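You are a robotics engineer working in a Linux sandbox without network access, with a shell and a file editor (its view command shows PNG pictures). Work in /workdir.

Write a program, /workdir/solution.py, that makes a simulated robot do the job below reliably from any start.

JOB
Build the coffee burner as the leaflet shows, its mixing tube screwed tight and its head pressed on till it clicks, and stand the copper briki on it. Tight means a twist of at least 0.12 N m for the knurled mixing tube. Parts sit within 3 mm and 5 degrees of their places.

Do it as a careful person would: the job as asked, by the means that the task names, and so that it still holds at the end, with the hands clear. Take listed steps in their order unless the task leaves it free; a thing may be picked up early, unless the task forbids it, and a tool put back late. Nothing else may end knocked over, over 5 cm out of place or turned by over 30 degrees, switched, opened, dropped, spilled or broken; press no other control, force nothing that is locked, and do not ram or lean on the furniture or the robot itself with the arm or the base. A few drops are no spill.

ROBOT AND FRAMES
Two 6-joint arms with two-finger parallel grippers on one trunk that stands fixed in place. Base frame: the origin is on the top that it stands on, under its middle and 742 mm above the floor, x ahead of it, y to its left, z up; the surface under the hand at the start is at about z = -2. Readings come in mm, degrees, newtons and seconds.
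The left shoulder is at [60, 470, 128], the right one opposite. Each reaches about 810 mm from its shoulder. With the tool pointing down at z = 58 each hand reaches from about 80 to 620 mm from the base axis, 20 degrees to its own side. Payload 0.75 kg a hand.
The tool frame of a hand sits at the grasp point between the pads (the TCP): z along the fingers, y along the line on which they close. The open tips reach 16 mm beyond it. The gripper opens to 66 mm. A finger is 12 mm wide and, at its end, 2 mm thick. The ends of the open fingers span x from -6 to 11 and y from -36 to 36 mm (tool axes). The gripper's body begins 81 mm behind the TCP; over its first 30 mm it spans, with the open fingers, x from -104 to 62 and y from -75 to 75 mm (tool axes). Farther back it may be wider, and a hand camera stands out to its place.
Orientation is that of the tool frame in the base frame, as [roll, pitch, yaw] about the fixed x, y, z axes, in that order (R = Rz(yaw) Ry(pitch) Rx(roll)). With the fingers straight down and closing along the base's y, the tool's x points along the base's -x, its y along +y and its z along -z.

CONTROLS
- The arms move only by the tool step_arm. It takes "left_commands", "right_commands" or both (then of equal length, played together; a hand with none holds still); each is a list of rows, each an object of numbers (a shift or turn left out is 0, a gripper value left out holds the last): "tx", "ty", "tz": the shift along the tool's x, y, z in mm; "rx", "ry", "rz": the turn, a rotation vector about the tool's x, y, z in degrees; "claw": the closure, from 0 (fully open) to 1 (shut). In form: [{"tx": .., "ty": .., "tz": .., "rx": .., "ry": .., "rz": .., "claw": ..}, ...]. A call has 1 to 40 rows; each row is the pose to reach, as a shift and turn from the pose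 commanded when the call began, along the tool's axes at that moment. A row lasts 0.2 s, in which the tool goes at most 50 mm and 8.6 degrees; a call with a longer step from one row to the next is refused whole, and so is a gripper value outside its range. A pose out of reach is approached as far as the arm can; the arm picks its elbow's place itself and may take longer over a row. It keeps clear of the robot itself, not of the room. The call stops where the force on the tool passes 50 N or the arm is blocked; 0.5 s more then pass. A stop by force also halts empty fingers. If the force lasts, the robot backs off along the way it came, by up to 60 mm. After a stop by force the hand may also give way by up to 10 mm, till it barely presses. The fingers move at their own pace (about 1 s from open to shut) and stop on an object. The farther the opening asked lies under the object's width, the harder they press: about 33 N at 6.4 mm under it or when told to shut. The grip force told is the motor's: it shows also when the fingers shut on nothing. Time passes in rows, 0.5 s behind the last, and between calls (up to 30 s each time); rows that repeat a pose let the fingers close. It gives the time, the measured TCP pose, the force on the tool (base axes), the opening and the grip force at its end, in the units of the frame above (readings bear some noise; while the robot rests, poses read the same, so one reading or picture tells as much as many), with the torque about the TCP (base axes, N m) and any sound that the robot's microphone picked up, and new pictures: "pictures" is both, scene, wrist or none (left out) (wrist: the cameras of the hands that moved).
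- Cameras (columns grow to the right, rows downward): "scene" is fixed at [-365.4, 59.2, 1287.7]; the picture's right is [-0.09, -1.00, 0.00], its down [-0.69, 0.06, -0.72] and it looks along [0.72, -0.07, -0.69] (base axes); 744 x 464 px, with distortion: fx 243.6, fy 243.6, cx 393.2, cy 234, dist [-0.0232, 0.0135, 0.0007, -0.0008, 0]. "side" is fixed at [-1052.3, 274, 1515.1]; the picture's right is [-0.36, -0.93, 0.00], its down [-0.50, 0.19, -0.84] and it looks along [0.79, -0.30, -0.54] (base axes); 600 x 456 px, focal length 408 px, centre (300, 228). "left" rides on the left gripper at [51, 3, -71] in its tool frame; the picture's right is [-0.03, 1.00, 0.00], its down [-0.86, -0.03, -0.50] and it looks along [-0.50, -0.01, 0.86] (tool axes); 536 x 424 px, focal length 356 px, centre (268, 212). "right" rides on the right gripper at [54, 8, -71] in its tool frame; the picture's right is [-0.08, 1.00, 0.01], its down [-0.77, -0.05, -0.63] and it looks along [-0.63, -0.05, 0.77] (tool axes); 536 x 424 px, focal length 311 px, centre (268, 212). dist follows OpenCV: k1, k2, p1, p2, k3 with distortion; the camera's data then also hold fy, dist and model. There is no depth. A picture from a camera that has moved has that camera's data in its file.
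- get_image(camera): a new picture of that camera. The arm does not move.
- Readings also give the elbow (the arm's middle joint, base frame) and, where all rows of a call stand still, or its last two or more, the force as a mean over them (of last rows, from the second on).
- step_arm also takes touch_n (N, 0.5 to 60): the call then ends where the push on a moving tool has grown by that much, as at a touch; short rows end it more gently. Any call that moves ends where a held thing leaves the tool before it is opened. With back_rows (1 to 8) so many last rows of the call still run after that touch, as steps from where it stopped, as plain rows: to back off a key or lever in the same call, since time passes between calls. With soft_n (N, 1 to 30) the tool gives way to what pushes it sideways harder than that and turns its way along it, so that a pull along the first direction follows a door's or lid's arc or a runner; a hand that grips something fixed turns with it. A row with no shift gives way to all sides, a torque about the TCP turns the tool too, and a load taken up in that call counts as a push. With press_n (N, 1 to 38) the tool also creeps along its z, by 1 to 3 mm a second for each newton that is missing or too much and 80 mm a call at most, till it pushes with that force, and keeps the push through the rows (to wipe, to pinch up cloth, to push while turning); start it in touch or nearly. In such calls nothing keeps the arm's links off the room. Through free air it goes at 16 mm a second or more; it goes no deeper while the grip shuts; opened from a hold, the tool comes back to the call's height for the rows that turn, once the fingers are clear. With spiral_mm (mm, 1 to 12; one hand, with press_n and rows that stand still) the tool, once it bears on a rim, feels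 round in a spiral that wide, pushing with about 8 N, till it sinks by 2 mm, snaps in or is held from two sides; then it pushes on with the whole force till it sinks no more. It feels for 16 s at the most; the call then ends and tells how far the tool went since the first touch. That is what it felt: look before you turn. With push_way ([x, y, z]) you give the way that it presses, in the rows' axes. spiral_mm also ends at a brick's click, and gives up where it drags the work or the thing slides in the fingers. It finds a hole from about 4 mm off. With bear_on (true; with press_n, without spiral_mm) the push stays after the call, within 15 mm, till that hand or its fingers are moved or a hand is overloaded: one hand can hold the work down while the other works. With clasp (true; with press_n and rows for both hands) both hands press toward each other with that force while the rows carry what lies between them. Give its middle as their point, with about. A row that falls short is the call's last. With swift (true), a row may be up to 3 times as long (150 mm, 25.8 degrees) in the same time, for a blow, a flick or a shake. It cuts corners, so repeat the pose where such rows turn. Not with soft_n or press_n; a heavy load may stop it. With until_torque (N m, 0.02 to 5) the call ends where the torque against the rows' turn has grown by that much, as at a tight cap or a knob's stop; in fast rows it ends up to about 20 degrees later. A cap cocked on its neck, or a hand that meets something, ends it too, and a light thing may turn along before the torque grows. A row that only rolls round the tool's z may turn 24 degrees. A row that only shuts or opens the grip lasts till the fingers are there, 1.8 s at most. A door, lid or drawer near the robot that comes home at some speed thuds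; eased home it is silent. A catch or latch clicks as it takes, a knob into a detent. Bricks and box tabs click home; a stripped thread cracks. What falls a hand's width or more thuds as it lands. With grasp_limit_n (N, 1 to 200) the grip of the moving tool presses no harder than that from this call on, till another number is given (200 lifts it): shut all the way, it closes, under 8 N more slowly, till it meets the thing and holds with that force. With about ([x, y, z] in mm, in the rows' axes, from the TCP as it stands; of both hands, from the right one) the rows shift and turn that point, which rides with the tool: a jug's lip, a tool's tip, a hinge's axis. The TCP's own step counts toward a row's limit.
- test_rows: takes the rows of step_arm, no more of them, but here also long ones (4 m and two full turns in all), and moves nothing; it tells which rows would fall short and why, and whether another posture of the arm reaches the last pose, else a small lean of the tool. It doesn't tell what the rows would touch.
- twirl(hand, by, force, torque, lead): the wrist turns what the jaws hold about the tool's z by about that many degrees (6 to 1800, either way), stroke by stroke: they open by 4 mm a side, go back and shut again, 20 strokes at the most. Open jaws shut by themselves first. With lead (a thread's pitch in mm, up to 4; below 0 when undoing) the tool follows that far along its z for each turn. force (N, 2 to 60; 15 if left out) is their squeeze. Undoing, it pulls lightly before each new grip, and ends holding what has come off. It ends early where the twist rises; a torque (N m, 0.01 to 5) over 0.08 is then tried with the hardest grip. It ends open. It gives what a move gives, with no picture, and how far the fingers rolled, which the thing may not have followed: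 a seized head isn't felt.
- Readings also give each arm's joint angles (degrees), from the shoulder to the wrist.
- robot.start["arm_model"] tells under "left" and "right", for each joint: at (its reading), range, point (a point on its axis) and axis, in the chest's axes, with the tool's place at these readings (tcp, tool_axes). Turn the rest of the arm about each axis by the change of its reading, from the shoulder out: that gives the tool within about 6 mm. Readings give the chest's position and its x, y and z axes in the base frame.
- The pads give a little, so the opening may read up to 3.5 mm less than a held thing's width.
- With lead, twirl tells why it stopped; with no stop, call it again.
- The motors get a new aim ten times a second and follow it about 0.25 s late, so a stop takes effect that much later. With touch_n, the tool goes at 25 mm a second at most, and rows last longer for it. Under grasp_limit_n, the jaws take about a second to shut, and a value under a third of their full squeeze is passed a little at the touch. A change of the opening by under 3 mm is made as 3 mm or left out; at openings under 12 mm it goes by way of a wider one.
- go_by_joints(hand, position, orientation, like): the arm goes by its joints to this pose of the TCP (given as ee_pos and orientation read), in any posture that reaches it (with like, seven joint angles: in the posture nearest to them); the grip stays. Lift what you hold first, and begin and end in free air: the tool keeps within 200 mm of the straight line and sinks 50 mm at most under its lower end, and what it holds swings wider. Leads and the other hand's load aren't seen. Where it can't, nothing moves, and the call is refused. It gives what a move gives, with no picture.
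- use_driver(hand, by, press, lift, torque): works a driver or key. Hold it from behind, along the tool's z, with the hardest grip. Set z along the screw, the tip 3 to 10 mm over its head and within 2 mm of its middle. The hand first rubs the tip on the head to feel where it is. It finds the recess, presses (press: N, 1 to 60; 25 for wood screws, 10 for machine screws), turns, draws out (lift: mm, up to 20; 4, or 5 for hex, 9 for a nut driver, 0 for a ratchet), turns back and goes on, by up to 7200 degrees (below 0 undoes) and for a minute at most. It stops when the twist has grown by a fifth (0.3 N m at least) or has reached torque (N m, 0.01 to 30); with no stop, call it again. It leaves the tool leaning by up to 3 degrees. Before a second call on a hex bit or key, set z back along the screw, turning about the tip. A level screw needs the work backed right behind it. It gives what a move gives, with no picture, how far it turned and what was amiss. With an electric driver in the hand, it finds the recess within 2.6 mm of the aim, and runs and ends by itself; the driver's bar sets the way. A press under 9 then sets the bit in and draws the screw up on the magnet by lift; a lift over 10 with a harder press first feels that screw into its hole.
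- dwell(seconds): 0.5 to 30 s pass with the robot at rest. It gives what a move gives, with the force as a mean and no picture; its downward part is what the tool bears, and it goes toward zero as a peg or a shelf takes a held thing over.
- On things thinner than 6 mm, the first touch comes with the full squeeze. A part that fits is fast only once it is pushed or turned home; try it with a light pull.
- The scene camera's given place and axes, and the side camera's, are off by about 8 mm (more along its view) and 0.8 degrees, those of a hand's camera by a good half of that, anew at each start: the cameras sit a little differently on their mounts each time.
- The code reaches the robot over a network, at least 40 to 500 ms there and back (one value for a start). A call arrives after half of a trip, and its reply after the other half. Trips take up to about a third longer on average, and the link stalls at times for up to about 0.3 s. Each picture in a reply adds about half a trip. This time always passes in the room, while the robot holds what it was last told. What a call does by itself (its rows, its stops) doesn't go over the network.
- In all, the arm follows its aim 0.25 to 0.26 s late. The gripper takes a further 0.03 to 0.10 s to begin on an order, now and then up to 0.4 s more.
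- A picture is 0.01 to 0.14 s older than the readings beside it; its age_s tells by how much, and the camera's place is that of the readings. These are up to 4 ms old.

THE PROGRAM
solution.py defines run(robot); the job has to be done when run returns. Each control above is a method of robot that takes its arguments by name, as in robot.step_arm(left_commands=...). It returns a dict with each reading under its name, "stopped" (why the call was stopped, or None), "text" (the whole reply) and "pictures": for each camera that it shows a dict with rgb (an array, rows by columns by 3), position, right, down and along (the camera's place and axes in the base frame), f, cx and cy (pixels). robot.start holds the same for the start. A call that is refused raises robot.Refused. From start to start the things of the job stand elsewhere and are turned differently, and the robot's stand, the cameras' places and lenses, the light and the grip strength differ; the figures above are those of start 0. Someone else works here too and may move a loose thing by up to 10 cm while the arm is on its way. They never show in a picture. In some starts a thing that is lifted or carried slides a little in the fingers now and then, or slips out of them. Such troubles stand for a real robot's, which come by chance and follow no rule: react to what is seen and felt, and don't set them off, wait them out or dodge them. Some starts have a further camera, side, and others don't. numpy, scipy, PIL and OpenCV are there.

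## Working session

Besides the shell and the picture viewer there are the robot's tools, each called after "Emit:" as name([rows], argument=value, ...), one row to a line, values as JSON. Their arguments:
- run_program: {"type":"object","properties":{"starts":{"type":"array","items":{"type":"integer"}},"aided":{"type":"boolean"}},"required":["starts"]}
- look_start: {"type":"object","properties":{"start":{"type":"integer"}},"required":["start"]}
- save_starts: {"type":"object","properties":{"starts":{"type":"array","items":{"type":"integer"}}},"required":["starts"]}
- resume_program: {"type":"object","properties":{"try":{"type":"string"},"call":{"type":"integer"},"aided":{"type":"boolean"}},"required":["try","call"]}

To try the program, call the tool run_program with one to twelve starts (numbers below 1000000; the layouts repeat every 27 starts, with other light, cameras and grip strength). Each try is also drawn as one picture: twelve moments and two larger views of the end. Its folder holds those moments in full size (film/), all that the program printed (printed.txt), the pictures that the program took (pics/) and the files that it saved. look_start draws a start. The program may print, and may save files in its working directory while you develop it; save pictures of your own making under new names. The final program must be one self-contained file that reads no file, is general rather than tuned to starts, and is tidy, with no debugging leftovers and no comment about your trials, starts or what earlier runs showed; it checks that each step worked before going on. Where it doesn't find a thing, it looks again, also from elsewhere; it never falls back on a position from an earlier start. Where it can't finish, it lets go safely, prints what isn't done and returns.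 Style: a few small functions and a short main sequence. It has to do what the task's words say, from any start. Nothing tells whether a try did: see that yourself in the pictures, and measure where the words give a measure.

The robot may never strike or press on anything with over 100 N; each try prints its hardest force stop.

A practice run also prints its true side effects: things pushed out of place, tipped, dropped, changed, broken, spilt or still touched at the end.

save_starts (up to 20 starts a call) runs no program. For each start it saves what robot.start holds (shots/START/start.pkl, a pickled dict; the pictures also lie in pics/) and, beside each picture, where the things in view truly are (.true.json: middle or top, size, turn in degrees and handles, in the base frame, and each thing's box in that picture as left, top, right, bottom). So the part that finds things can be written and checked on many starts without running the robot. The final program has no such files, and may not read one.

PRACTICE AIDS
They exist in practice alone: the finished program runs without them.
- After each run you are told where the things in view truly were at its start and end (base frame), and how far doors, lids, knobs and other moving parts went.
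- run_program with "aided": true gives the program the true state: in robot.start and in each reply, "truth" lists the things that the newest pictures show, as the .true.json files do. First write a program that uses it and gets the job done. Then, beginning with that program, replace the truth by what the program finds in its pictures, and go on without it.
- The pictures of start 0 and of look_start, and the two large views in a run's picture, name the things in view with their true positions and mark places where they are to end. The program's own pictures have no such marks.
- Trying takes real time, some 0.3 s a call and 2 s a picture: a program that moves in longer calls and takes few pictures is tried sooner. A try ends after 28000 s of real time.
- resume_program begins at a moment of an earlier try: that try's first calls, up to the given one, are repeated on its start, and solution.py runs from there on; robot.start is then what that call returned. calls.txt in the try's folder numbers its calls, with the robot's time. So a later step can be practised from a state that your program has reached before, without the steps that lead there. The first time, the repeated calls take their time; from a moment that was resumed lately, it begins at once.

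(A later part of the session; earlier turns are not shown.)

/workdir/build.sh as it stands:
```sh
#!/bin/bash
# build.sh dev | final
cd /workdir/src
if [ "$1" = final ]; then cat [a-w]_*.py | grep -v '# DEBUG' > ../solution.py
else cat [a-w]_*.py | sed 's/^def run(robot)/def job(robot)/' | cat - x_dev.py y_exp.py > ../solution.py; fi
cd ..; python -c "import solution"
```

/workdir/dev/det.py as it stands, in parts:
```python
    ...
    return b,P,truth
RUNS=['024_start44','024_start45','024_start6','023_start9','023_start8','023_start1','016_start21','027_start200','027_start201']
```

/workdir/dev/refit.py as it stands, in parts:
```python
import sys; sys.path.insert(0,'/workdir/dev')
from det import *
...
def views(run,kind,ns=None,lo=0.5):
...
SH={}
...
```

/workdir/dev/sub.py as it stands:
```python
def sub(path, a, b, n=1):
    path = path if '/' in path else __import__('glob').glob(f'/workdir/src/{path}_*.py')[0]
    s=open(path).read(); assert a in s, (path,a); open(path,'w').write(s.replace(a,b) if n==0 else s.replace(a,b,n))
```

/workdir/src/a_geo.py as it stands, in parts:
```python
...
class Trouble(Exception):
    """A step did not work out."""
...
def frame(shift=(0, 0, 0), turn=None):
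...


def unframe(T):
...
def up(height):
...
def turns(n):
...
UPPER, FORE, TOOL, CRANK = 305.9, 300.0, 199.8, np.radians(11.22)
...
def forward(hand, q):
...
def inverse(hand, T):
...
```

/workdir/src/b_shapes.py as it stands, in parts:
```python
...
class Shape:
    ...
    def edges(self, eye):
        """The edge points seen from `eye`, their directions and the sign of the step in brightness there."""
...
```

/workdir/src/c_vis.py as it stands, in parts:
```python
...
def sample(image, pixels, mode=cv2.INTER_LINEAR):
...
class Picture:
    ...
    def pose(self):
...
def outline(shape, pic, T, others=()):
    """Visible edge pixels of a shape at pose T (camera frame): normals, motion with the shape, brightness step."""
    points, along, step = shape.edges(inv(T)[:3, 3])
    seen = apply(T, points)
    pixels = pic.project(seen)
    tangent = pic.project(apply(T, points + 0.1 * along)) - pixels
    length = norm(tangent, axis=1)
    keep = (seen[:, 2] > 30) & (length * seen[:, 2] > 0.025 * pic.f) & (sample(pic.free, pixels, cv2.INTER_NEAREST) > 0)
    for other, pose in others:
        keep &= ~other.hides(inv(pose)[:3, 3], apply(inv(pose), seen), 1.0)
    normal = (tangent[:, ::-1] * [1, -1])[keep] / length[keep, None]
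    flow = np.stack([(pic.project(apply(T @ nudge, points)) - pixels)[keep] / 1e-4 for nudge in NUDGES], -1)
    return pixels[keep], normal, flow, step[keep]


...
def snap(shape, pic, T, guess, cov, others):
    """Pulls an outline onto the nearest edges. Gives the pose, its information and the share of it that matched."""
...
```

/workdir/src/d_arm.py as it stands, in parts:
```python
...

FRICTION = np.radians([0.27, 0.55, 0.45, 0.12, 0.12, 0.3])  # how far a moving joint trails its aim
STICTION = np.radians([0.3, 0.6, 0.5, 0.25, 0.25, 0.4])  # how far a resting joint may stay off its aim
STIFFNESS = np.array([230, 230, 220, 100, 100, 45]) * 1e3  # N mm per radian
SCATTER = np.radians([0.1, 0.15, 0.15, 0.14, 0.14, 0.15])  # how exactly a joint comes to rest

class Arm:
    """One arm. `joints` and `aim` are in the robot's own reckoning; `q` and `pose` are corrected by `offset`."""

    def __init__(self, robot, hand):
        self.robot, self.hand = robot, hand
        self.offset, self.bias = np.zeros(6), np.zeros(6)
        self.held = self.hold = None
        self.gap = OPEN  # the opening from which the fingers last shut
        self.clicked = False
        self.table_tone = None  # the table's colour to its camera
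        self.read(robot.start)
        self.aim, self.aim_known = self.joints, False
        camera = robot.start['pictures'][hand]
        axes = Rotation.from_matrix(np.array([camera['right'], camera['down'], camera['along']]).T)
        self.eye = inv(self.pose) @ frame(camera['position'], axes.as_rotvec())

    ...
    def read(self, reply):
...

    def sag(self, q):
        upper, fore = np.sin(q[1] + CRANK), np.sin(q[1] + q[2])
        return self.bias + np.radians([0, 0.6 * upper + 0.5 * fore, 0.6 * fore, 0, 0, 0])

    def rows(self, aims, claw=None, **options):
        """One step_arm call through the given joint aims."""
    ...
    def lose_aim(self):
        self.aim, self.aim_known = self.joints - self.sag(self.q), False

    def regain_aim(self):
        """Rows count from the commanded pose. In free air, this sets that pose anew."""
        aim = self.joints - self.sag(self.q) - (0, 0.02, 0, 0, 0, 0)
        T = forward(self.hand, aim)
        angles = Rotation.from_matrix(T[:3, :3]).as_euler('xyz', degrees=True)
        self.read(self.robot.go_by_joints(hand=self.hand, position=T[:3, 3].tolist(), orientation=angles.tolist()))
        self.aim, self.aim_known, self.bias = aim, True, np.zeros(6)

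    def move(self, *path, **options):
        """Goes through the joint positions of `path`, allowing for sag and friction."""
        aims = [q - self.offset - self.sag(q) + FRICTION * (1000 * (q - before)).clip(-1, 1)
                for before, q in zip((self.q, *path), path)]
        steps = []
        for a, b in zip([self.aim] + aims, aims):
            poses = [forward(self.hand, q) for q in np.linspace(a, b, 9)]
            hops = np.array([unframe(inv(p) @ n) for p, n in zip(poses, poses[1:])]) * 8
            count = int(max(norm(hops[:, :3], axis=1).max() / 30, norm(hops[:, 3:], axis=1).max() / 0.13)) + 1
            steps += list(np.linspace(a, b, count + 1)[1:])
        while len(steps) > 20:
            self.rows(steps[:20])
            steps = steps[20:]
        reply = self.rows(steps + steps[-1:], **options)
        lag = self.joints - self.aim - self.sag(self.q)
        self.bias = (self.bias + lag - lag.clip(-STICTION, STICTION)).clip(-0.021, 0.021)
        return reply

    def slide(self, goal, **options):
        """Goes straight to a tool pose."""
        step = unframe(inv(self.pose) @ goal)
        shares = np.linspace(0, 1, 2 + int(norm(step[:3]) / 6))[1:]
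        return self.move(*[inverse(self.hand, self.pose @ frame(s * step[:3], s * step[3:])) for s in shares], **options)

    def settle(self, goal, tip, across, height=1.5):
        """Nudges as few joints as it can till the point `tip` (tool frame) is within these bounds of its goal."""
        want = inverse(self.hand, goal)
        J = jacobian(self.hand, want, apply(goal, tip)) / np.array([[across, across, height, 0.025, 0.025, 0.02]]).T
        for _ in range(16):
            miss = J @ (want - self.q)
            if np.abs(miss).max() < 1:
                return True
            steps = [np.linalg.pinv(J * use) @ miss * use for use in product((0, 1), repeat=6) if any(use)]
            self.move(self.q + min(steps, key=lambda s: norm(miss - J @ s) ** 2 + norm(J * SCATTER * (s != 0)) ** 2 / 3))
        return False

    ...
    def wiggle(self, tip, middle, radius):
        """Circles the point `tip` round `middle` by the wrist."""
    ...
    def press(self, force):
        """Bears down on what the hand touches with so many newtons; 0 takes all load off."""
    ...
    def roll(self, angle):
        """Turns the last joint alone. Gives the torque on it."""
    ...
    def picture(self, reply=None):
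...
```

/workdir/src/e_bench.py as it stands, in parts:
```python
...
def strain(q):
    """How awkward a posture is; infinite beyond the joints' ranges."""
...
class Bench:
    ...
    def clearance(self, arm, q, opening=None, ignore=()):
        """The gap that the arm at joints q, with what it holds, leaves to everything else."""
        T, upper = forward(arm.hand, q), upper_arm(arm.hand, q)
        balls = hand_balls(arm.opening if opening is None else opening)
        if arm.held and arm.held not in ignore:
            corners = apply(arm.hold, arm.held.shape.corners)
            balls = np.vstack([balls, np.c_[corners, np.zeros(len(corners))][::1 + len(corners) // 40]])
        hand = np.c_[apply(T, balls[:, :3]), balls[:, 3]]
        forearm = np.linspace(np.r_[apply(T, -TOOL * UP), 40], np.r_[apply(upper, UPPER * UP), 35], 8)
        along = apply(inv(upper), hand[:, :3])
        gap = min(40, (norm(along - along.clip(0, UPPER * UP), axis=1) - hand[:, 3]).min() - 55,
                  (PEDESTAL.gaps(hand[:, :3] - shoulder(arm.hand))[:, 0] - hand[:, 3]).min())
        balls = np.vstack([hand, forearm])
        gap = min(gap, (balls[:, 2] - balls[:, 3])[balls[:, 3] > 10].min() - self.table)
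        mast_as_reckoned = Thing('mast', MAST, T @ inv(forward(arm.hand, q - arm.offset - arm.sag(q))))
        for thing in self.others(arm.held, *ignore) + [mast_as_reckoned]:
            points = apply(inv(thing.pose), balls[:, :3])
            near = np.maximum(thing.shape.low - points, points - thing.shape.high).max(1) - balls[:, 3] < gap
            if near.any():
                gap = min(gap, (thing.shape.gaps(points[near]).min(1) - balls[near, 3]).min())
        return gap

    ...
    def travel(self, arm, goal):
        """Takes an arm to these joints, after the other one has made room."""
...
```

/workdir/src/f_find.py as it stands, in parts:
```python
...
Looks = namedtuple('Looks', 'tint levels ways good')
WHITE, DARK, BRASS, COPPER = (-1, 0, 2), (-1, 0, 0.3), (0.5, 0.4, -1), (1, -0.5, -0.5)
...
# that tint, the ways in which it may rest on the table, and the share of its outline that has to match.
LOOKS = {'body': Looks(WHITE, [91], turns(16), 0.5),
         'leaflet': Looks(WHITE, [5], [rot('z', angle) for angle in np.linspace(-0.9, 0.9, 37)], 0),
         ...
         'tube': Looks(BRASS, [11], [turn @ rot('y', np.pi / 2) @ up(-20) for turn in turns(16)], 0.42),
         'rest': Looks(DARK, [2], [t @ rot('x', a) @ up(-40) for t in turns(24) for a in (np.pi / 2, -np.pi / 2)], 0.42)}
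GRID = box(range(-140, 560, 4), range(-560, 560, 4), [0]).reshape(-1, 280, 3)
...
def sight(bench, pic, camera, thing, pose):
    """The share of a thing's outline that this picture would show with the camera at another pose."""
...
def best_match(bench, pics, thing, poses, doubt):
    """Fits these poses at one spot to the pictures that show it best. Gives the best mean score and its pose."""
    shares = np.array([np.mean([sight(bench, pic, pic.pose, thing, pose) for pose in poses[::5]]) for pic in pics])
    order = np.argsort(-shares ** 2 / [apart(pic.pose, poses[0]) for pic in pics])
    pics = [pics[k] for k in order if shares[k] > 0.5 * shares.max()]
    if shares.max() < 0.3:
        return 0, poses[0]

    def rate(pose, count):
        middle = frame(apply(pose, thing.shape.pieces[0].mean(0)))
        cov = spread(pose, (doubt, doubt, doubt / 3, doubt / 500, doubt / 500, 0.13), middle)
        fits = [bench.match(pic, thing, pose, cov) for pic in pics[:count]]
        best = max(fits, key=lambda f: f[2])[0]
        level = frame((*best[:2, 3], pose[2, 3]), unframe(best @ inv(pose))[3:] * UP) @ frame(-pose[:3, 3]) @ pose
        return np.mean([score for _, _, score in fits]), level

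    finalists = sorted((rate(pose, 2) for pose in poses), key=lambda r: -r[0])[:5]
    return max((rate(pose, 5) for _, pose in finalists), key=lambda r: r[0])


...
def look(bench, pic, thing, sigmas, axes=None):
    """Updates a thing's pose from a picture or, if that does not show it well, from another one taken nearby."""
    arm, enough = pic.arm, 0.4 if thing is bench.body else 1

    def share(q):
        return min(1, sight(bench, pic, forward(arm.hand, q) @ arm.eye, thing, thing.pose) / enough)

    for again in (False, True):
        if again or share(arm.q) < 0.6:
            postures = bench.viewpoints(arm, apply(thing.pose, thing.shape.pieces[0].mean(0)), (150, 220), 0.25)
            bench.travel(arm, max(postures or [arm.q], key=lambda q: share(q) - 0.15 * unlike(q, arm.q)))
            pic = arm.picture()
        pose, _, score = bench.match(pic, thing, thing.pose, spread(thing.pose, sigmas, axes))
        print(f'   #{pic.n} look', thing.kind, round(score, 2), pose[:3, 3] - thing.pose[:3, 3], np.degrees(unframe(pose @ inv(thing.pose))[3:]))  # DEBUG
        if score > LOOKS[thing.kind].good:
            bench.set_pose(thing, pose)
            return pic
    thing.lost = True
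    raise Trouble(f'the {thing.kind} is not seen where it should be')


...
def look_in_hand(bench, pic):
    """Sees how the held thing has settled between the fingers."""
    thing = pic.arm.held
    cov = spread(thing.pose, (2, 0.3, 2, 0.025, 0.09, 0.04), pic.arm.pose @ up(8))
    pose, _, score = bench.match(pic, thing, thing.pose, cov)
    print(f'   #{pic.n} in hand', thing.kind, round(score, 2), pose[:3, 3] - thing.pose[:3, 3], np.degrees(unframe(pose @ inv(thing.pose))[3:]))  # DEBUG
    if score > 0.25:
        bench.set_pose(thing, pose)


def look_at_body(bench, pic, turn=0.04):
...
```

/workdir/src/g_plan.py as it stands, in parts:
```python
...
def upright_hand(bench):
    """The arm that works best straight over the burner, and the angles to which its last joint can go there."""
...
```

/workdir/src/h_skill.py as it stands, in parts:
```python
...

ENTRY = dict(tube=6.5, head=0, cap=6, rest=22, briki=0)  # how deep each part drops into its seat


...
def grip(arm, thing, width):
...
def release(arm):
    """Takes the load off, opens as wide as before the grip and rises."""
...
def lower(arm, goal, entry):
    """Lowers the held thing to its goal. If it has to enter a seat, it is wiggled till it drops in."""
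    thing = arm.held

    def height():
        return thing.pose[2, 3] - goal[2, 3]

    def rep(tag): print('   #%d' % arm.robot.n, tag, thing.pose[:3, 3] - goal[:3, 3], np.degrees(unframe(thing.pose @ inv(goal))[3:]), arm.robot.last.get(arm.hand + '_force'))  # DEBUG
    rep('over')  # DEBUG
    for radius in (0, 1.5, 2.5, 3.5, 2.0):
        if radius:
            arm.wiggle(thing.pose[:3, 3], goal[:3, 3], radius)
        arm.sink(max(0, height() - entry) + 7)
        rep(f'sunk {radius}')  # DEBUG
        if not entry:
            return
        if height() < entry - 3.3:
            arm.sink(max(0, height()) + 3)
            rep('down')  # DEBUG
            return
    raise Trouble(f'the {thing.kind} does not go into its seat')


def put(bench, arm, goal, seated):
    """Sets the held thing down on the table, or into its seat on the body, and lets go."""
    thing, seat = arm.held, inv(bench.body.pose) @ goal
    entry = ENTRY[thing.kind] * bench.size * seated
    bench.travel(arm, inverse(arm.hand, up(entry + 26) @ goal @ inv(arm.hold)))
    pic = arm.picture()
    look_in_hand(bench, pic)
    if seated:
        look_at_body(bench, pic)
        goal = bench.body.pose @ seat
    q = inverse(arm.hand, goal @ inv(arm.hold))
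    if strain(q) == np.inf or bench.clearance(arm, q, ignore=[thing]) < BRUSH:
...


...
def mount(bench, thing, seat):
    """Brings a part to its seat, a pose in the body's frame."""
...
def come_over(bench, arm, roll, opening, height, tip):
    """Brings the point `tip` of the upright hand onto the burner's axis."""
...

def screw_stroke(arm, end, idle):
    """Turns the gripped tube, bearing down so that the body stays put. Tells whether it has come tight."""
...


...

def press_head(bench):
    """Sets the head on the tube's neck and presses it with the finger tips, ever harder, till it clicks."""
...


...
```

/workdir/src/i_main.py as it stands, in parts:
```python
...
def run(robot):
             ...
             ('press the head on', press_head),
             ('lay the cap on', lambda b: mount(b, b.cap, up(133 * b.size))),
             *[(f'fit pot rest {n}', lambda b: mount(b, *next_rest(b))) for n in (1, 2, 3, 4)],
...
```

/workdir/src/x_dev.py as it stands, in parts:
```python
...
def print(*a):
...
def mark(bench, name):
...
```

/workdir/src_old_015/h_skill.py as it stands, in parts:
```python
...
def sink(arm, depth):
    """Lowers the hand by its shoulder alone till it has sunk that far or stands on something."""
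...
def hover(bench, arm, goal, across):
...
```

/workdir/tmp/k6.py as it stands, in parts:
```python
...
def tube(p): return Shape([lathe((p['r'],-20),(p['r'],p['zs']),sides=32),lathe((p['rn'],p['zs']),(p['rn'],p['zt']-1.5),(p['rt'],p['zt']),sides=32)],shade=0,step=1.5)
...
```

```bash
cd /workdir && python - <<'E'
import sys; sys.path.insert(0,'dev')
from sub import sub
# ---- arm model
sub('d',"""FRICTION = np.radians([0.27, 0.55, 0.45, 0.12, 0.12, 0.3])  # how far a moving joint trails its aim
STICTION = np.radians([0.3, 0.6, 0.5, 0.25, 0.25, 0.4])  # how far a resting joint may stay off its aim
""","""FRICTION = np.radians([0.27, 0.14, 0.14, 0.1, 0.1, 0.3])  # how far an unloaded joint trails its aim
""")
sub('d',"self.offset, self.bias = np.zeros(6), np.zeros(6)","self.offset = np.zeros(6)")
sub('d',"""    def sag(self, q):
        upper, fore = np.sin(q[1] + CRANK), np.sin(q[1] + q[2])
        return self.bias + np.radians([0, 0.6 * upper + 0.5 * fore, 0.6 * fore, 0, 0, 0])

""","")
sub('d',"""class Arm:
""",'''def sag(q):
    """How far the arm's weight draws each joint from its aim."""
    (s1, s2, s3, s4), (_, c2, c3, c4) = [f([q[1] + CRANK, q[1] + q[2], q[3], q[4]]) for f in (np.sin, np.cos)]
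    return np.radians([0, 0.95 * s1 + 0.6 * s2, 0.6 * s2, -0.35 * s2 * s3 * s4, 0.35 * (c2 * s4 + s2 * c3 * c4), 0])


def friction(q):
    return FRICTION + 0.48 * np.abs(sag(q))


class Arm:
''')
sub('d',"self.sag(","sag(",0)
sub('e',"arm.sag(","sag(",0)
sub('d',"self.aim, self.aim_known, self.bias = aim, True, np.zeros(6)","self.aim, self.aim_known = aim, True")
sub('d',"def move(self, *path, **options):","def move(self, *path, trim=0):")
sub('d',"sag(q) + FRICTION * (1000","sag(q) + trim + friction(q) * (1000")
sub('d',"""        reply = self.rows(steps + steps[-1:], **options)
        lag = self.joints - self.aim - sag(self.q)
        self.bias = (self.bias + lag - lag.clip(-STICTION, STICTION)).clip(-0.021, 0.021)
        return reply
""","""        self.rows(steps + steps[-1:])
""")
sub('d',"def slide(self, goal, **options):","def slide(self, goal):")
sub('d',"return self.move(*[inverse(self.hand, self.pose @ frame(s * step[:3], s * step[3:])) for s in shares], **options)","self.move(*[inverse(self.hand, self.pose @ frame(s * step[:3], s * step[3:])) for s in shares])")
sub('d',"        want = inverse(self.hand, goal)\n","        want, trim = inverse(self.hand, goal), 0\n")
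sub('d',"""            self.move(self.q + min(steps, key=lambda s: norm(miss - J @ s) ** 2 + norm(J * SCATTER * (s != 0)) ** 2 / 3))
""","""            step = min(steps, key=lambda s: norm(miss - J @ s) ** 2 + norm(J * SCATTER * (s != 0)) ** 2 / 3)
            self.move(self.q + step, trim=trim)
            lag, play = self.joints - self.aim - sag(self.q) + trim, friction(self.q) + SCATTER
            trim = (trim - lag + lag.clip(-play, play)).clip(-0.021, 0.021)
""")
sub('d',"        self.bias = np.zeros(6)\n","")
# ---- vision
sub('c',"""    keep = (seen[:, 2] > 30) & (length * seen[:, 2] > 0.025 * pic.f) & (sample(pic.free, pixels, cv2.INTER_NEAREST) > 0)
""","""    thinning = 0.025 + np.arange(len(points)) * 0.037 % 0.06  # foreshortened edges keep fewer points
    keep = (seen[:, 2] > 30) & (length * seen[:, 2] > thinning * pic.f) & (sample(pic.free, pixels, cv2.INTER_NEAREST) > 0)
""")
sub('f',"(2, 0.3, 2, 0.025, 0.09, 0.04)","(2, 0.5, 2, 0.025, 0.09, 0.04)")
sub('f',"""    arm, enough = pic.arm, 0.4 if thing is bench.body else 1

    def share(q):
        return min(1, sight(bench, pic, forward(arm.hand, q) @ arm.eye, thing, thing.pose) / enough)
""","""    arm, enough = pic.arm, 0.35 if thing is bench.body else 0.8

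    def share(q):
        camera = forward(arm.hand, q) @ arm.eye
        broadside = abs((inv(thing.pose) @ camera)[1, 3]) / 60 if thing.kind == 'rest' else 1
        return min(1, broadside, sight(bench, pic, camera, thing, thing.pose) / enough)
""")
sub('f',"    if shares.max() < 0.3:","    if shares.max() < 0.2:")
sub('f',"for a in (np.pi / 2, -np.pi / 2)], 0.42)","for a in (np.pi / 2, -np.pi / 2)], 0.5)")
sub('f',"Looks(WHITE, [91], turns(16), 0.5)","Looks(WHITE, [91], turns(16), 0.45)")
# ---- skills
s=open('src/h_skill.py').read()
a,b=s.index("    for radius in (0, 1.5"),s.index("    raise Trouble(f'the {thing.kind} does not go")
s=s[:a]+'''    for radius in (0, 1.5, 2.5, 3.5, 2.0):
        if radius:
            arm.wiggle(thing.pose[:3, 3], goal[:3, 3], radius)
        arm.sink(max(0, height() - entry) + 6)
        rep(f'sunk {radius}')  # DEBUG
        before = entry
        while entry and 0 < height() < before - 2:
            before = height()
            arm.sink(min(8, before + 3))
            rep('down')  # DEBUG
        if not entry or height() < 4:
            return
'''+s[b:]
a,b=s.index("def screw_stroke"),s.index("def press_head")
s=s[:a]+'''def screw_stroke(arm, end, idle, force):
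    """Turns the gripped tube, bearing down so that the body stays put. Gives the highest twist that it kept up."""
    floor, twists, heavy = arm.pose[2, 3] - 6, [0.05] * 4, 0
    arm.press(force)
    while arm.q[5] < end and arm.pose[2, 3] > floor and heavy < 14 and np.mean(twists[-4:]) < 0.28:
        level = max(np.mean(twists[-3:]), twists[-1] - 0.025)
        twists.append(arm.roll(0.02 if level > 0.1 else 0.07 if level > 0.045 else 0.17) - idle)
        heavy += level > 0.1
    print('      stroke', force, round(idle, 3), np.mean(twists[4:]).round(3), (100 * np.array(twists[-16:])).round().astype(int), len(twists), heavy, round(arm.pose[2, 3] - floor, 1))  # DEBUG
    return np.convolve(twists, [0.25] * 4).max()


def tighten(bench):
    """Screws the tube down its stud till it takes far more than the asked twist, or clearly more again and again."""
    mount(bench, bench.tube, up(95 * bench.size))
    arm, rolls = upright_hand(bench)
    mark(bench, f'tighten {arm.hand} {len(rolls)}')  # DEBUG
    force, excess = 15, 0
    for _ in range(6 + 250 // len(rolls)):
        come_over(bench, arm, rolls[0], 36, 116, (0, 0, 0))
        idle = np.mean([arm.roll(0.025) for _ in range(9)][1:])
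        grip(arm, bench.tube, 22 * bench.size)
        body, height = bench.body.pose, arm.pose[2, 3]
        twist = screw_stroke(arm, rolls[-1] - 0.17, idle, force)
        fingers_slid = arm.pose[2, 3] < height - 4
        release(arm)
        look_at_body(bench, arm.picture(), 0.2)
        body_turned = abs(unframe(inv(body) @ bench.body.pose)[5]) > 0.07
        force = np.clip(force + (6 if body_turned else -3 if fingers_slid else 0), 9, 27)
        excess = excess + twist - TIGHT if twist > TIGHT else 0
        if excess > 0.15:
            print('      tight ', round(idle, 3), excess)  # DEBUG
            bench.tube.seat = up(91.4 * bench.size)
            return
    raise Trouble('the tube does not come tight')


'''+s[b:]
open('src/h_skill.py','w').write(s)
sub('h',"""cap=6, rest=22, briki=0)  # how deep each part drops into its seat
""","""cap=7.5, rest=22, briki=0)  # how deep each part drops into its seat
TIGHT = 0.12  # N m
""")
sub('i',"up(133 * b.size)","up(131.5 * b.size)")
sub('h',"""    bench.travel(arm, inverse(arm.hand, up(entry + 26) @ goal @ inv(arm.hold)))
""","""    bench.travel(arm, hover(bench, arm, up(entry + 26) @ goal))
""")
sub('h',"def put(",'''def hover(bench, arm, pose):
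    """Joints that hold a thing at this pose. A pot rest, which would merge with its dark socket, is held aside."""
    for shift in product((25, 0), (28, -28), [0] * (arm.held.kind == 'rest')):
        q = inverse(arm.hand, pose @ frame(shift) @ inv(arm.hold))
        if strain(q) < 3 and bench.clearance(arm, q) > 8:
            return q
    return inverse(arm.hand, pose @ inv(arm.hold))


def put(''')
E
./build.sh; grep -n "bias\|options" src/[d-i]*.py | grep -v g_plan; cat > tmp/t.py <<'E'
import sys; sys.path.insert(0,'/workdir/dev')
from refit import *
for kind in ('body','tube','head','cap','rest','briki'):
    R=[]
    for run in ('028_start202','028_start203','023_start8'):
        for p in views(run,kind,lo=.4)[-12:]:
            f=p.fit; b=inv(p.pose); sh=SH[f['size']][kind]; R.append((f['score'],snap(sh,p,b@f['pose'],b@f['guess'],f['cov'],p.others)[2],len(outline(sh,p,b@f['pose'],p.others)[0])/len(sh.edges(inv(b@f['pose'])[:3,3])[0])))
    print(kind,np.percentile(R,[5,25,50],axis=0).T.round(2).tolist())
E
python tmp/t.py
```

```text
src/d_arm.py:49:    def rows(self, aims, claw=None, **options):
src/d_arm.py:57:        reply = self.read(self.robot.step_arm(**{self.hand + '_commands': rows}, **options))
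src/d_arm.py:133:    def set_opening(self, opening, **options):
src/d_arm.py:134:        return self.rows([self.aim] * 3, claw=1 - opening / OPEN, **options)
body [[0.62, 0.76, 0.8], [0.53, 0.74, 0.8], [0.26, 0.39, 0.46]]
tube [[0.43, 0.51, 0.6], [0.37, 0.46, 0.67], [0.56, 0.64, 0.73]]
head [[0.47, 0.59, 0.6], [0.46, 0.57, 0.61], [0.76, 0.8, 0.91]]
cap [[0.83, 0.89, 0.94], [0.82, 0.88, 0.94], [0.61, 0.68, 0.69]]
rest [[0.6, 0.76, 0.83], [0.56, 0.75, 0.79], [0.41, 0.42, 0.47]]
briki [[0.69, 0.71, 0.8], [0.69, 0.71, 0.8], [0.64, 0.72, 0.92]]
```

```bash
cd /workdir; ls; wc -l src/*
```

```text
build.sh
dev
mont.py
pics
runs
shots
solution.py
src
src_old_015
start0
tmp
  127 src/a_geo.py
  115 src/b_shapes.py
  119 src/c_vis.py
  142 src/d_arm.py
  205 src/e_bench.py
  221 src/f_find.py
  123 src/g_plan.py
  224 src/h_skill.py
   32 src/i_main.py
  127 src/x_dev.py
    2 src/y_exp.py
 1437 total
```

```bash
cd /workdir/src; cat a_geo.py b_shapes.py c_vis.py
```

```text
"""Builds the coffee burner (tube, head, cap, four pot rests) and stands the briki on it.

Lengths are in mm and angles in radians. A pose is a 4 x 4 matrix in the base frame.
"""
from collections import namedtuple
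from itertools import chain, product

import cv2
import numpy as np
from numpy.linalg import inv, norm
from scipy.optimize import least_squares
from scipy.spatial import ConvexHull
from scipy.spatial.transform import Rotation


class Trouble(Exception):
    """A step did not work out."""


# ---------------------------------------------------------------- geometry

UP = np.array([0.0, 0.0, 1.0])


def frame(shift=(0, 0, 0), turn=None):
    T = np.eye(4)
    T[:3, 3] = shift
    if turn is not None:
        T[:3, :3] = Rotation.from_rotvec(np.array(turn, float)).as_matrix()
    return T


def unframe(T):
    return np.r_[T[:3, 3], Rotation.from_matrix(T[:3, :3]).as_rotvec()]


def rot(axis, angle):
    i, j = {'x': (1, 2), 'y': (2, 0), 'z': (0, 1)}[axis]
    T = np.eye(4)
    T[i, i] = T[j, j] = np.cos(angle)
    T[j, i] = np.sin(angle)
    T[i, j] = -T[j, i]
    return T


def up(height):
    return frame(height * UP)


def turns(n):
    return [rot('z', 2 * np.pi * k / n) for k in range(n)]


def apply(T, points):
    return np.asarray(points, float) @ T[:3, :3].T + T[:3, 3]


def apart(A, B):
    return norm(A[:3, 3] - B[:3, 3])


def spread(pose, sigmas, axes=None):
    """Covariance of a pose that may shift along and turn about `axes` (by default those of the base)."""
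    T = inv(pose) @ (frame(pose[:3, 3]) if axes is None else axes)
    R = T[:3, :3]
    A = np.block([[R, np.cross(T[:3, 3], R.T).T], [np.zeros((3, 3)), R]]) * sigmas
    return A @ A.T


# ---------------------------------------------------------------- kinematics

SIDE = {'left': -1.0, 'right': 1.0}
UPPER, FORE, TOOL, CRANK = 305.9, 300.0, 199.8, np.radians(11.22)
LOWEST, HIGHEST = np.radians([[-170, -90, 25, -165, 12, -168], [170, 67, 170, 165, 122, 168]])


def shoulder(hand):
    return np.array([60.0, -470.0 * SIDE[hand], 128.0])


def upper_arm(hand, q):
    return frame(shoulder(hand)) @ rot('z', q[0]) @ rot('y', q[1] + CRANK)


def forward(hand, q):
    forearm = upper_arm(hand, q) @ up(UPPER) @ rot('y', q[2] - CRANK) @ up(FORE)
    return forearm @ rot('z', q[3]) @ rot('y', q[4]) @ rot('z', q[5]) @ up(TOOL)


def inverse(hand, T):
    w = T[:3, 3] - TOOL * T[:3, 2] - shoulder(hand)
    bend = np.arccos(min(1, (w @ w - UPPER ** 2 - FORE ** 2) / (2 * UPPER * FORE)))
    lean = np.arctan2(np.hypot(w[0], w[1]), w[2]) - np.arctan2(FORE * np.sin(bend), UPPER + FORE * np.cos(bend))
    waist = np.arctan2(w[1], w[0])
    M = (rot('z', waist) @ rot('y', lean + bend)).T @ T
    return np.array([waist, lean - CRANK, bend + CRANK, np.arctan2(M[1, 2], M[0, 2]),
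                     np.arctan2(np.hypot(M[0, 2], M[1, 2]), M[2, 2]), np.arctan2(M[2, 1], -M[2, 0])])


def jacobian(hand, q, point):
    """How a point that rides with the tool shifts and turns per radian of each joint."""
    back = inv(forward(hand, q)) @ frame(point)
    return np.array([unframe(frame(-point) @ forward(hand, q + e) @ back) for e in 1e-5 * np.eye(6)]).T / 1e-5


def read_pose(reply, hand):
    turn = Rotation.from_euler('xyz', reply[hand + '_orientation'], degrees=True)
    return frame(reply[hand + '_ee_pos'], turn.as_rotvec())


def read_joints(reply, hand):
    """The joint readings, which come rounded, sharpened with the pose reading."""
    s = SIDE[hand]
    q = np.radians(np.delete(reply[hand + '_joint angles'], 2) * [s, 1, 1, s, 1, s])
    T, F = read_pose(reply, hand), forward(hand, q)
    noise = np.repeat([0.2, 1e-3], 3)
    miss = np.r_[T[:3, 3] - F[:3, 3], unframe(T @ inv(F))[3:]] / noise
    J = jacobian(hand, q, T[:3, 3]) / noise[:, None]
    return q + np.linalg.solve(J.T @ J + np.eye(6) / 5e-4 ** 2, J.T @ miss)


def overhead(hand, swing, reach, height):
    """Joints for a hand that points down, swung toward the middle by so many degrees."""
    T = frame(shoulder(hand) * (1, 1, 0)) @ rot('z', np.radians(swing) * SIDE[hand]) @ frame((reach, 0, height))
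    return inverse(hand, T @ rot('y', np.pi + 0.15))


# ---------------------------------------------------------------- shapes

def lathe(*rings, sides=36):
    a = np.arange(sides) * 2 * np.pi / sides
    return np.vstack([np.c_[r * np.cos(a), r * np.sin(a), np.full(sides, z)] for r, z in rings])


def box(xs, ys, zs):
    return np.array(list(product(xs, ys, zs)), float)


class Shape:
    """A union of convex pieces, with points along the edges that a camera can see.

    `rims` are the edges of hollows. `shade` tells whether the faces look darker (-1) or lighter (1) than
    what is behind them, or either (0); the first `bright` pieces have light tops.
    """

    def __init__(self, pieces, rims=(), bright=0, shade=-1, step=2.0, size=1.0):
        self.pieces = [size * p for p in pieces]
        self.corners = np.vstack(self.pieces)
        self.low, self.high = self.corners.min(0), self.corners.max(0)
        hulls = [ConvexHull(p) for p in self.pieces]
        self.planes = [np.unique(h.equations.round(5), axis=0) for h in hulls]
        lines = []
        for rim in rims:
            normal = UP * np.sign(np.cross(rim[1] - rim[0], rim[2] - rim[1]))
            lines += [(size * a, size * b, normal, normal, -1, 1, -1) for a, b in zip(rim, np.roll(rim, -1, 0))]
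        for k, h in enumerate(hulls):
            for i, j in zip(np.repeat(np.arange(h.nsimplex), 3), h.neighbors.ravel()):
                n1, n2 = h.equations[i, :3], h.equations[j, :3]
                a, b = h.points[np.intersect1d(h.simplices[i], h.simplices[j])]
                if n1 @ n2 < 0.9999 and np.cross(n1, n2) @ (b - a) > 0:
                    lines.append((a, b, n1, n2, *(1 if k < bright and n[2] > 0.9 else shade for n in (n1, n2)), k))
        rows = []
        for a, b, *faces in lines:
            n = max(1, round(norm(b - a) / step))
            rows += [np.hstack([a + (b - a) * (i + 0.5) / n, (b - a) / norm(b - a), *faces]) for i in range(n)]
        rows = np.array(rows)
        piece = rows[:, 14:]
        seam = (self.gaps(rows[:, :3]) < 0.02) & (piece != np.arange(len(pieces))) & (piece >= 0)
        crease = self.gaps(rows[:, :3] + 0.1 * (rows[:, 6:9] + rows[:, 9:12])) < 0
        rows = rows[~seam.any(1) | crease.any(1)]
        self.points, self.along, self.n1, self.n2, self.shades, self.piece = np.split(rows, [3, 6, 9, 12, 14], axis=1)

    def gaps(self, points):
        """About how far each point lies outside each piece."""
        return np.array([(points @ p[:, :3].T + p[:, 3]).max(1) for p in self.planes]).T

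    def hides(self, eye, points, grow=-0.05):
        hidden = np.zeros(len(points), bool)
        for p in self.planes:
            slope = (points - eye) @ p[:, :3].T + 1e-9
            t = (grow - p[:, :3] @ eye - p[:, 3]) / slope
            hidden |= np.where(slope < 0, t, 0).max(1) < np.minimum(np.where(slope > 0, t, 1).min(1), 1)
        return hidden

    def edges(self, eye):
        """The edge points seen from `eye`, their directions and the sign of the step in brightness there."""
        view = eye - self.points
        a, b = (view * self.n1).sum(1) > 0, (view * self.n2).sum(1) > 0
        step = np.sign(a * self.shades[:, 0] - b * self.shades[:, 1])
        i = np.flatnonzero((a != b) | (step != 0))
        i = i[~self.hides(eye, self.points[i]) | (self.piece[i, 0] < 0)]
        return self.points[i], self.along[i], step[i]


def make_shapes(size):
    """The kit at a given scale. Each part has its origin under its foot."""
    socket = box((39.6, 60.4), (-5.45, 5.45), (91.4, 112))
    slot = np.array([(42, -3, 112), (58, -3, 112), (58, 3, 112), (42, 3, 112)])
    knob = apply(rot('z', -np.pi / 4) @ up(81.5) @ rot('y', np.pi / 2), lathe((5, 44), (5, 74), sides=12))
    body = [lathe((62.7, 88.6), (62.7, 93.4), sides=72), *[apply(t, socket) for t in turns(4)], knob,
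            lathe((60, 0), (60, 4)), lathe((45, 3), (45, 88.6)), lathe((4.75, 91.4), (4.75, 101.3), sides=16)]
    arm = np.vstack([box([-7], (-2, 2), (58.3, 68.6)), box([-36], (-2, 2), (63.4, 68.6))])
    handle = apply(frame((24.2, 0, 49.8)) @ rot('y', 1.174), lathe((3.5, 0), (3.5, 90), sides=12))
    kit = {
        'body': dict(pieces=body, rims=[lathe((60.9, 93.4), sides=72)] + [apply(t, slot) for t in turns(4)],
                     bright=5, step=3),
        'tube': dict(pieces=[lathe((11, 0), (11, 32)), lathe((7.1, 32), (7.1, 38.8), (5.7, 40.2))],
                     rims=[lathe((5.1, 40.2)), lathe((6.5, 0))[::-1]], shade=0),
        'head': dict(pieces=[lathe((21.2, 0), (21.2, 15), sides=48)], rims=[lathe((16.5, 15)), lathe((7.2, 9.1))],
                     bright=1, shade=0),
        'cap': dict(pieces=[lathe((21.8, 8), (21.8, 12.7), sides=64), lathe((15, 0), (15.5, 8))]),
        'rest': dict(pieces=[box((-7, 7), (-2, 2), (0, 68.6)), arm], step=1.5),
        'briki': dict(pieces=[lathe((22.7, 48.5), (27, 62.5)), lathe((27.2, 0), (28.7, 1.8), (22.7, 48.5)), handle],
                      rims=[lathe((24.2, 62.5))], bright=1, shade=0, step=2.5),
        'rack': dict(pieces=[box((-26, 26), (-70, 70), (0, 21))], step=3)}
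    return {kind: Shape(**drawing, size=size) for kind, drawing in kit.items()}


def fingers(opening, length=54):
    tip, root = box((-1.6, 8.2), (0.05, 1.6), [15.5]), box((-21.2, 18.9), (5.46, 25.6), [-38.3])
    finger = np.vstack([tip, tip + (root - tip) * length / 54]) + (0, opening / 2, 0)
    return [finger, finger * (1, -1, 1)]


def hand_balls(opening):
    """Balls (x, y, z, radius) that fill the gripper, in the tool frame."""
    t = np.linspace(0, 1, 10)[:, None] ** 1.5
    balls = [(1 - t) * [x0, s * (opening / 2 + 1.5), 14, 2] + t * [x1, s * (opening / 2 + 19), -55, 13]
             for x0, x1 in ((0, -20), (7, 18)) for s in (1, -1)]
    return np.vstack(balls + [(0, y, -95, 23) for y in (-56, -28, 0, 28, 56)]
                     + [(48, 0, -85, 20), (-82, 0, -127, 35), (-45, 0, -135, 25), (0, 0, -140, 38), (0, 0, -170, 38)])


OPEN = 66.0
OPEN_FINGERS = Shape(fingers(OPEN), step=1)
MAST = Shape([lathe((56, -10), (52, 45)), box((-35, 35), (-35, 35), (45, 60)), lathe((35, 60), (35, 98)),
              np.vstack([lathe((21, 98)), lathe((21, 650)) - (150, 0, 0)])], step=50)
PEDESTAL = Shape([lathe((100, -140), (100, -100), (72, -60), (72, 30)), box((-200, 105), (-105, 105), (-150, -125))],
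                 step=50)
LEAFLET = Shape([np.vstack([box((0, 205), (-225, 225), [0]), box([102], (-225, 225), [282])])], shade=0, step=8)


# ---------------------------------------------------------------- fitting shapes to pictures

NUDGES = [frame(e[:3], e[3:]) for e in 1e-4 * np.eye(6)]


def sample(image, pixels, mode=cv2.INTER_LINEAR):
    pixels = np.asarray(pixels, np.float32)
    values = cv2.remap(image, pixels.reshape(len(pixels), -1, 2), None, mode)
    return values.reshape(pixels.shape[:-1] + image.shape[2:])


class Picture:
    """A picture from a hand's camera, and where its fingers leave it `free`."""

    def __init__(self, arm, data):
        self.arm, self.joints, self.opening = arm, arm.joints, arm.opening
        self.rgb = np.ascontiguousarray(data['rgb'])
        self.f = data['f']
        self.centre = np.array([data['cx'], data['cy']]) - 0.5
        self.tone = cv2.GaussianBlur(np.sqrt(self.rgb.astype(np.float32) + 60) * 26, (0, 0), 0.7)
        self.colour = cv2.blur(np.log(self.rgb.astype(np.float32) + 25) * 100, (3, 3))
        self.free = np.ones(self.rgb.shape[:2], np.uint8)
        gx, gy = cv2.Sobel(self.tone, -1, 1, 0), cv2.Sobel(self.tone, -1, 0, 1)
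        way = np.arctan2(2 * (gx * gy).sum(2), (gx * gx - gy * gy).sum(2)) / 2
        plain = cv2.Canny(gx.astype(np.int16), gy.astype(np.int16), 28, 50, L2gradient=True) == 0
        masks = [plain | (np.abs(np.sin(way - k * np.pi / 12)) > 0.3) for k in range(12)]
        self.to_edge = np.array([cv2.distanceTransform(m.astype(np.uint8), cv2.DIST_L2, 3) for m in masks], np.float16)

    @property
    def pose(self):
        return forward(self.arm.hand, self.joints + self.arm.offset) @ self.arm.eye

    def project(self, points):
        return points[..., :2] / np.maximum(points[..., 2:], 1.0) * self.f + self.centre

    def without(self, pieces):
        """What is left free by these convex pieces (camera frame)."""
        free = self.free.copy()
        for piece in pieces:
            cv2.fillConvexPoly(free, cv2.convexHull(self.project(piece).clip(-3e4, 3e4).astype(np.int32)), 0)
        return cv2.erode(free, np.ones((9, 9)), borderValue=0)

    def mask_fingers(self):
        self.free = self.without([apply(inv(self.arm.eye), finger) for finger in fingers(self.opening, 80)])


def outline(shape, pic, T, others=()):
    """Visible edge pixels of a shape at pose T (camera frame): normals, motion with the shape, brightness step."""
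    points, along, step = shape.edges(inv(T)[:3, 3])
    seen = apply(T, points)
    pixels = pic.project(seen)
    tangent = pic.project(apply(T, points + 0.1 * along)) - pixels
    length = norm(tangent, axis=1)
    thinning = 0.025 + np.arange(len(points)) * 0.037 % 0.06  # foreshortened edges keep fewer points
    keep = (seen[:, 2] > 30) & (length * seen[:, 2] > thinning * pic.f) & (sample(pic.free, pixels, cv2.INTER_NEAREST) > 0)
    for other, pose in others:
        keep &= ~other.hides(inv(pose)[:3, 3], apply(inv(pose), seen), 1.0)
    normal = (tangent[:, ::-1] * [1, -1])[keep] / length[keep, None]
    flow = np.stack([(pic.project(apply(T @ nudge, points)) - pixels)[keep] / 1e-4 for nudge in NUDGES], -1)
    return pixels[keep], normal, flow, step[keep]


def edges_across(pic, pixels, normal, step, reach):
    """Offsets, credit (0 to 1) and contrast of the picture's edges along the normals of an outline."""
    s = np.arange(-reach - 1, reach + 1.1, 0.5)
    line = pixels[:, None] + s[:, None] * normal[:, None]
    tone = sum(sample(pic.tone, line + k * (normal[:, ::-1] * [1, -1])[:, None]) for k in (-1, 0, 1)) / 3
    rise = (tone[:, 3:] - tone[:, :-3]) / 1.5
    contrast = norm(rise * (rise * step[:, None, None] >= 0), axis=2)
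    a, b, c = contrast[:, :-2], contrast[:, 1:-1], contrast[:, 2:]
    peak = (b > a) & (b >= c)
    offset = s[2:-3] + 0.25 + 0.25 * (c - a) / np.maximum(2 * b - a - c, 1e-6) * peak
    return offset, peak * b ** 3 / (b ** 3 + 9.0 ** 3), b


def snap(shape, pic, T, guess, cov, others):
    """Pulls an outline onto the nearest edges. Gives the pose, its information and the share of it that matched."""
    for blur in (2.5, 1.5, 1.0, 0.7):
        pixels, normal, flow, step = outline(shape, pic, T, others)
        if len(pixels) < 12:
            return T, np.zeros((6, 6)), 0.0
        J = np.einsum('ni,nij->nj', normal, flow)
        offset, credit, contrast = edges_across(pic, pixels, normal, step, np.ceil(3 * blur))
        pull, change = inv(cov) @ unframe(inv(guess) @ T), np.zeros(6)
        for _ in range(4):
            near = credit * np.exp(-0.5 * ((offset - (J @ change)[:, None]) / blur) ** 2)
            aim = (near * contrast * offset).sum(1) / ((near * contrast).sum(1) + 1e-9)
            weighted = J.T * near.max(1) / (2 * blur) ** 2
            change = np.linalg.solve(weighted @ J + inv(cov), weighted @ aim - pull)
        T = T @ frame(change[:3], change[3:])
    return T, weighted @ J, near.max(1).mean()


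def fit(shape, pic, guess, cov, others=()):
    """Searches round a guessed pose (camera frame) for the best match of a shape. Gives what `snap` gives."""
    pixels, normal, flow, _ = outline(shape, pic, guess, others)
    if len(pixels) < 12:
        return guess, np.zeros((6, 6)), 0.0
    rng, root = np.random.default_rng(0), np.linalg.cholesky(cov)
    some = rng.permutation(len(pixels))[:120]
    way = np.round(np.arctan2(normal[some, 1], normal[some, 0]) * 12 / np.pi).astype(int) % 12
    flow = (flow[some] @ root).reshape(-1, 6)
    _, gain, axes = np.linalg.svd(flow / np.sqrt(len(some)), full_matrices=False)
    trials = 1.3 * rng.normal(size=(3000, 6))
    for blur in (5.0, 3.0, 1.5):
        moved = np.round(pixels[some] + (trials @ flow.T).reshape(len(trials), -1, 2)).astype(int)
        moved = moved.clip(0, np.array(pic.free.shape[::-1]) - 1)
        miss = pic.to_edge[way, moved[..., 1], moved[..., 0]].astype(np.float32) / blur
        best = trials[np.argsort(0.002 * (trials ** 2).sum(1) - (1 / (1 + miss ** 2)).mean(1))[:60]]
        jitter = (rng.normal(size=(1500, 6)) * 0.6 * blur / np.maximum(gain, blur)) @ axes
        trials = np.vstack([best, best.repeat(25, 0) + jitter])
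    starts = [np.zeros(6)]
    for trial in best:
        if len(starts) < 5 and all(norm(gain * (axes @ (trial - s))) > 3 for s in starts):
            starts.append(trial)
    fits = [snap(shape, pic, guess @ frame(*np.split(root @ s, 2)), guess, cov, others) for s in starts]
    return max(fits, key=lambda f: f[2])
```

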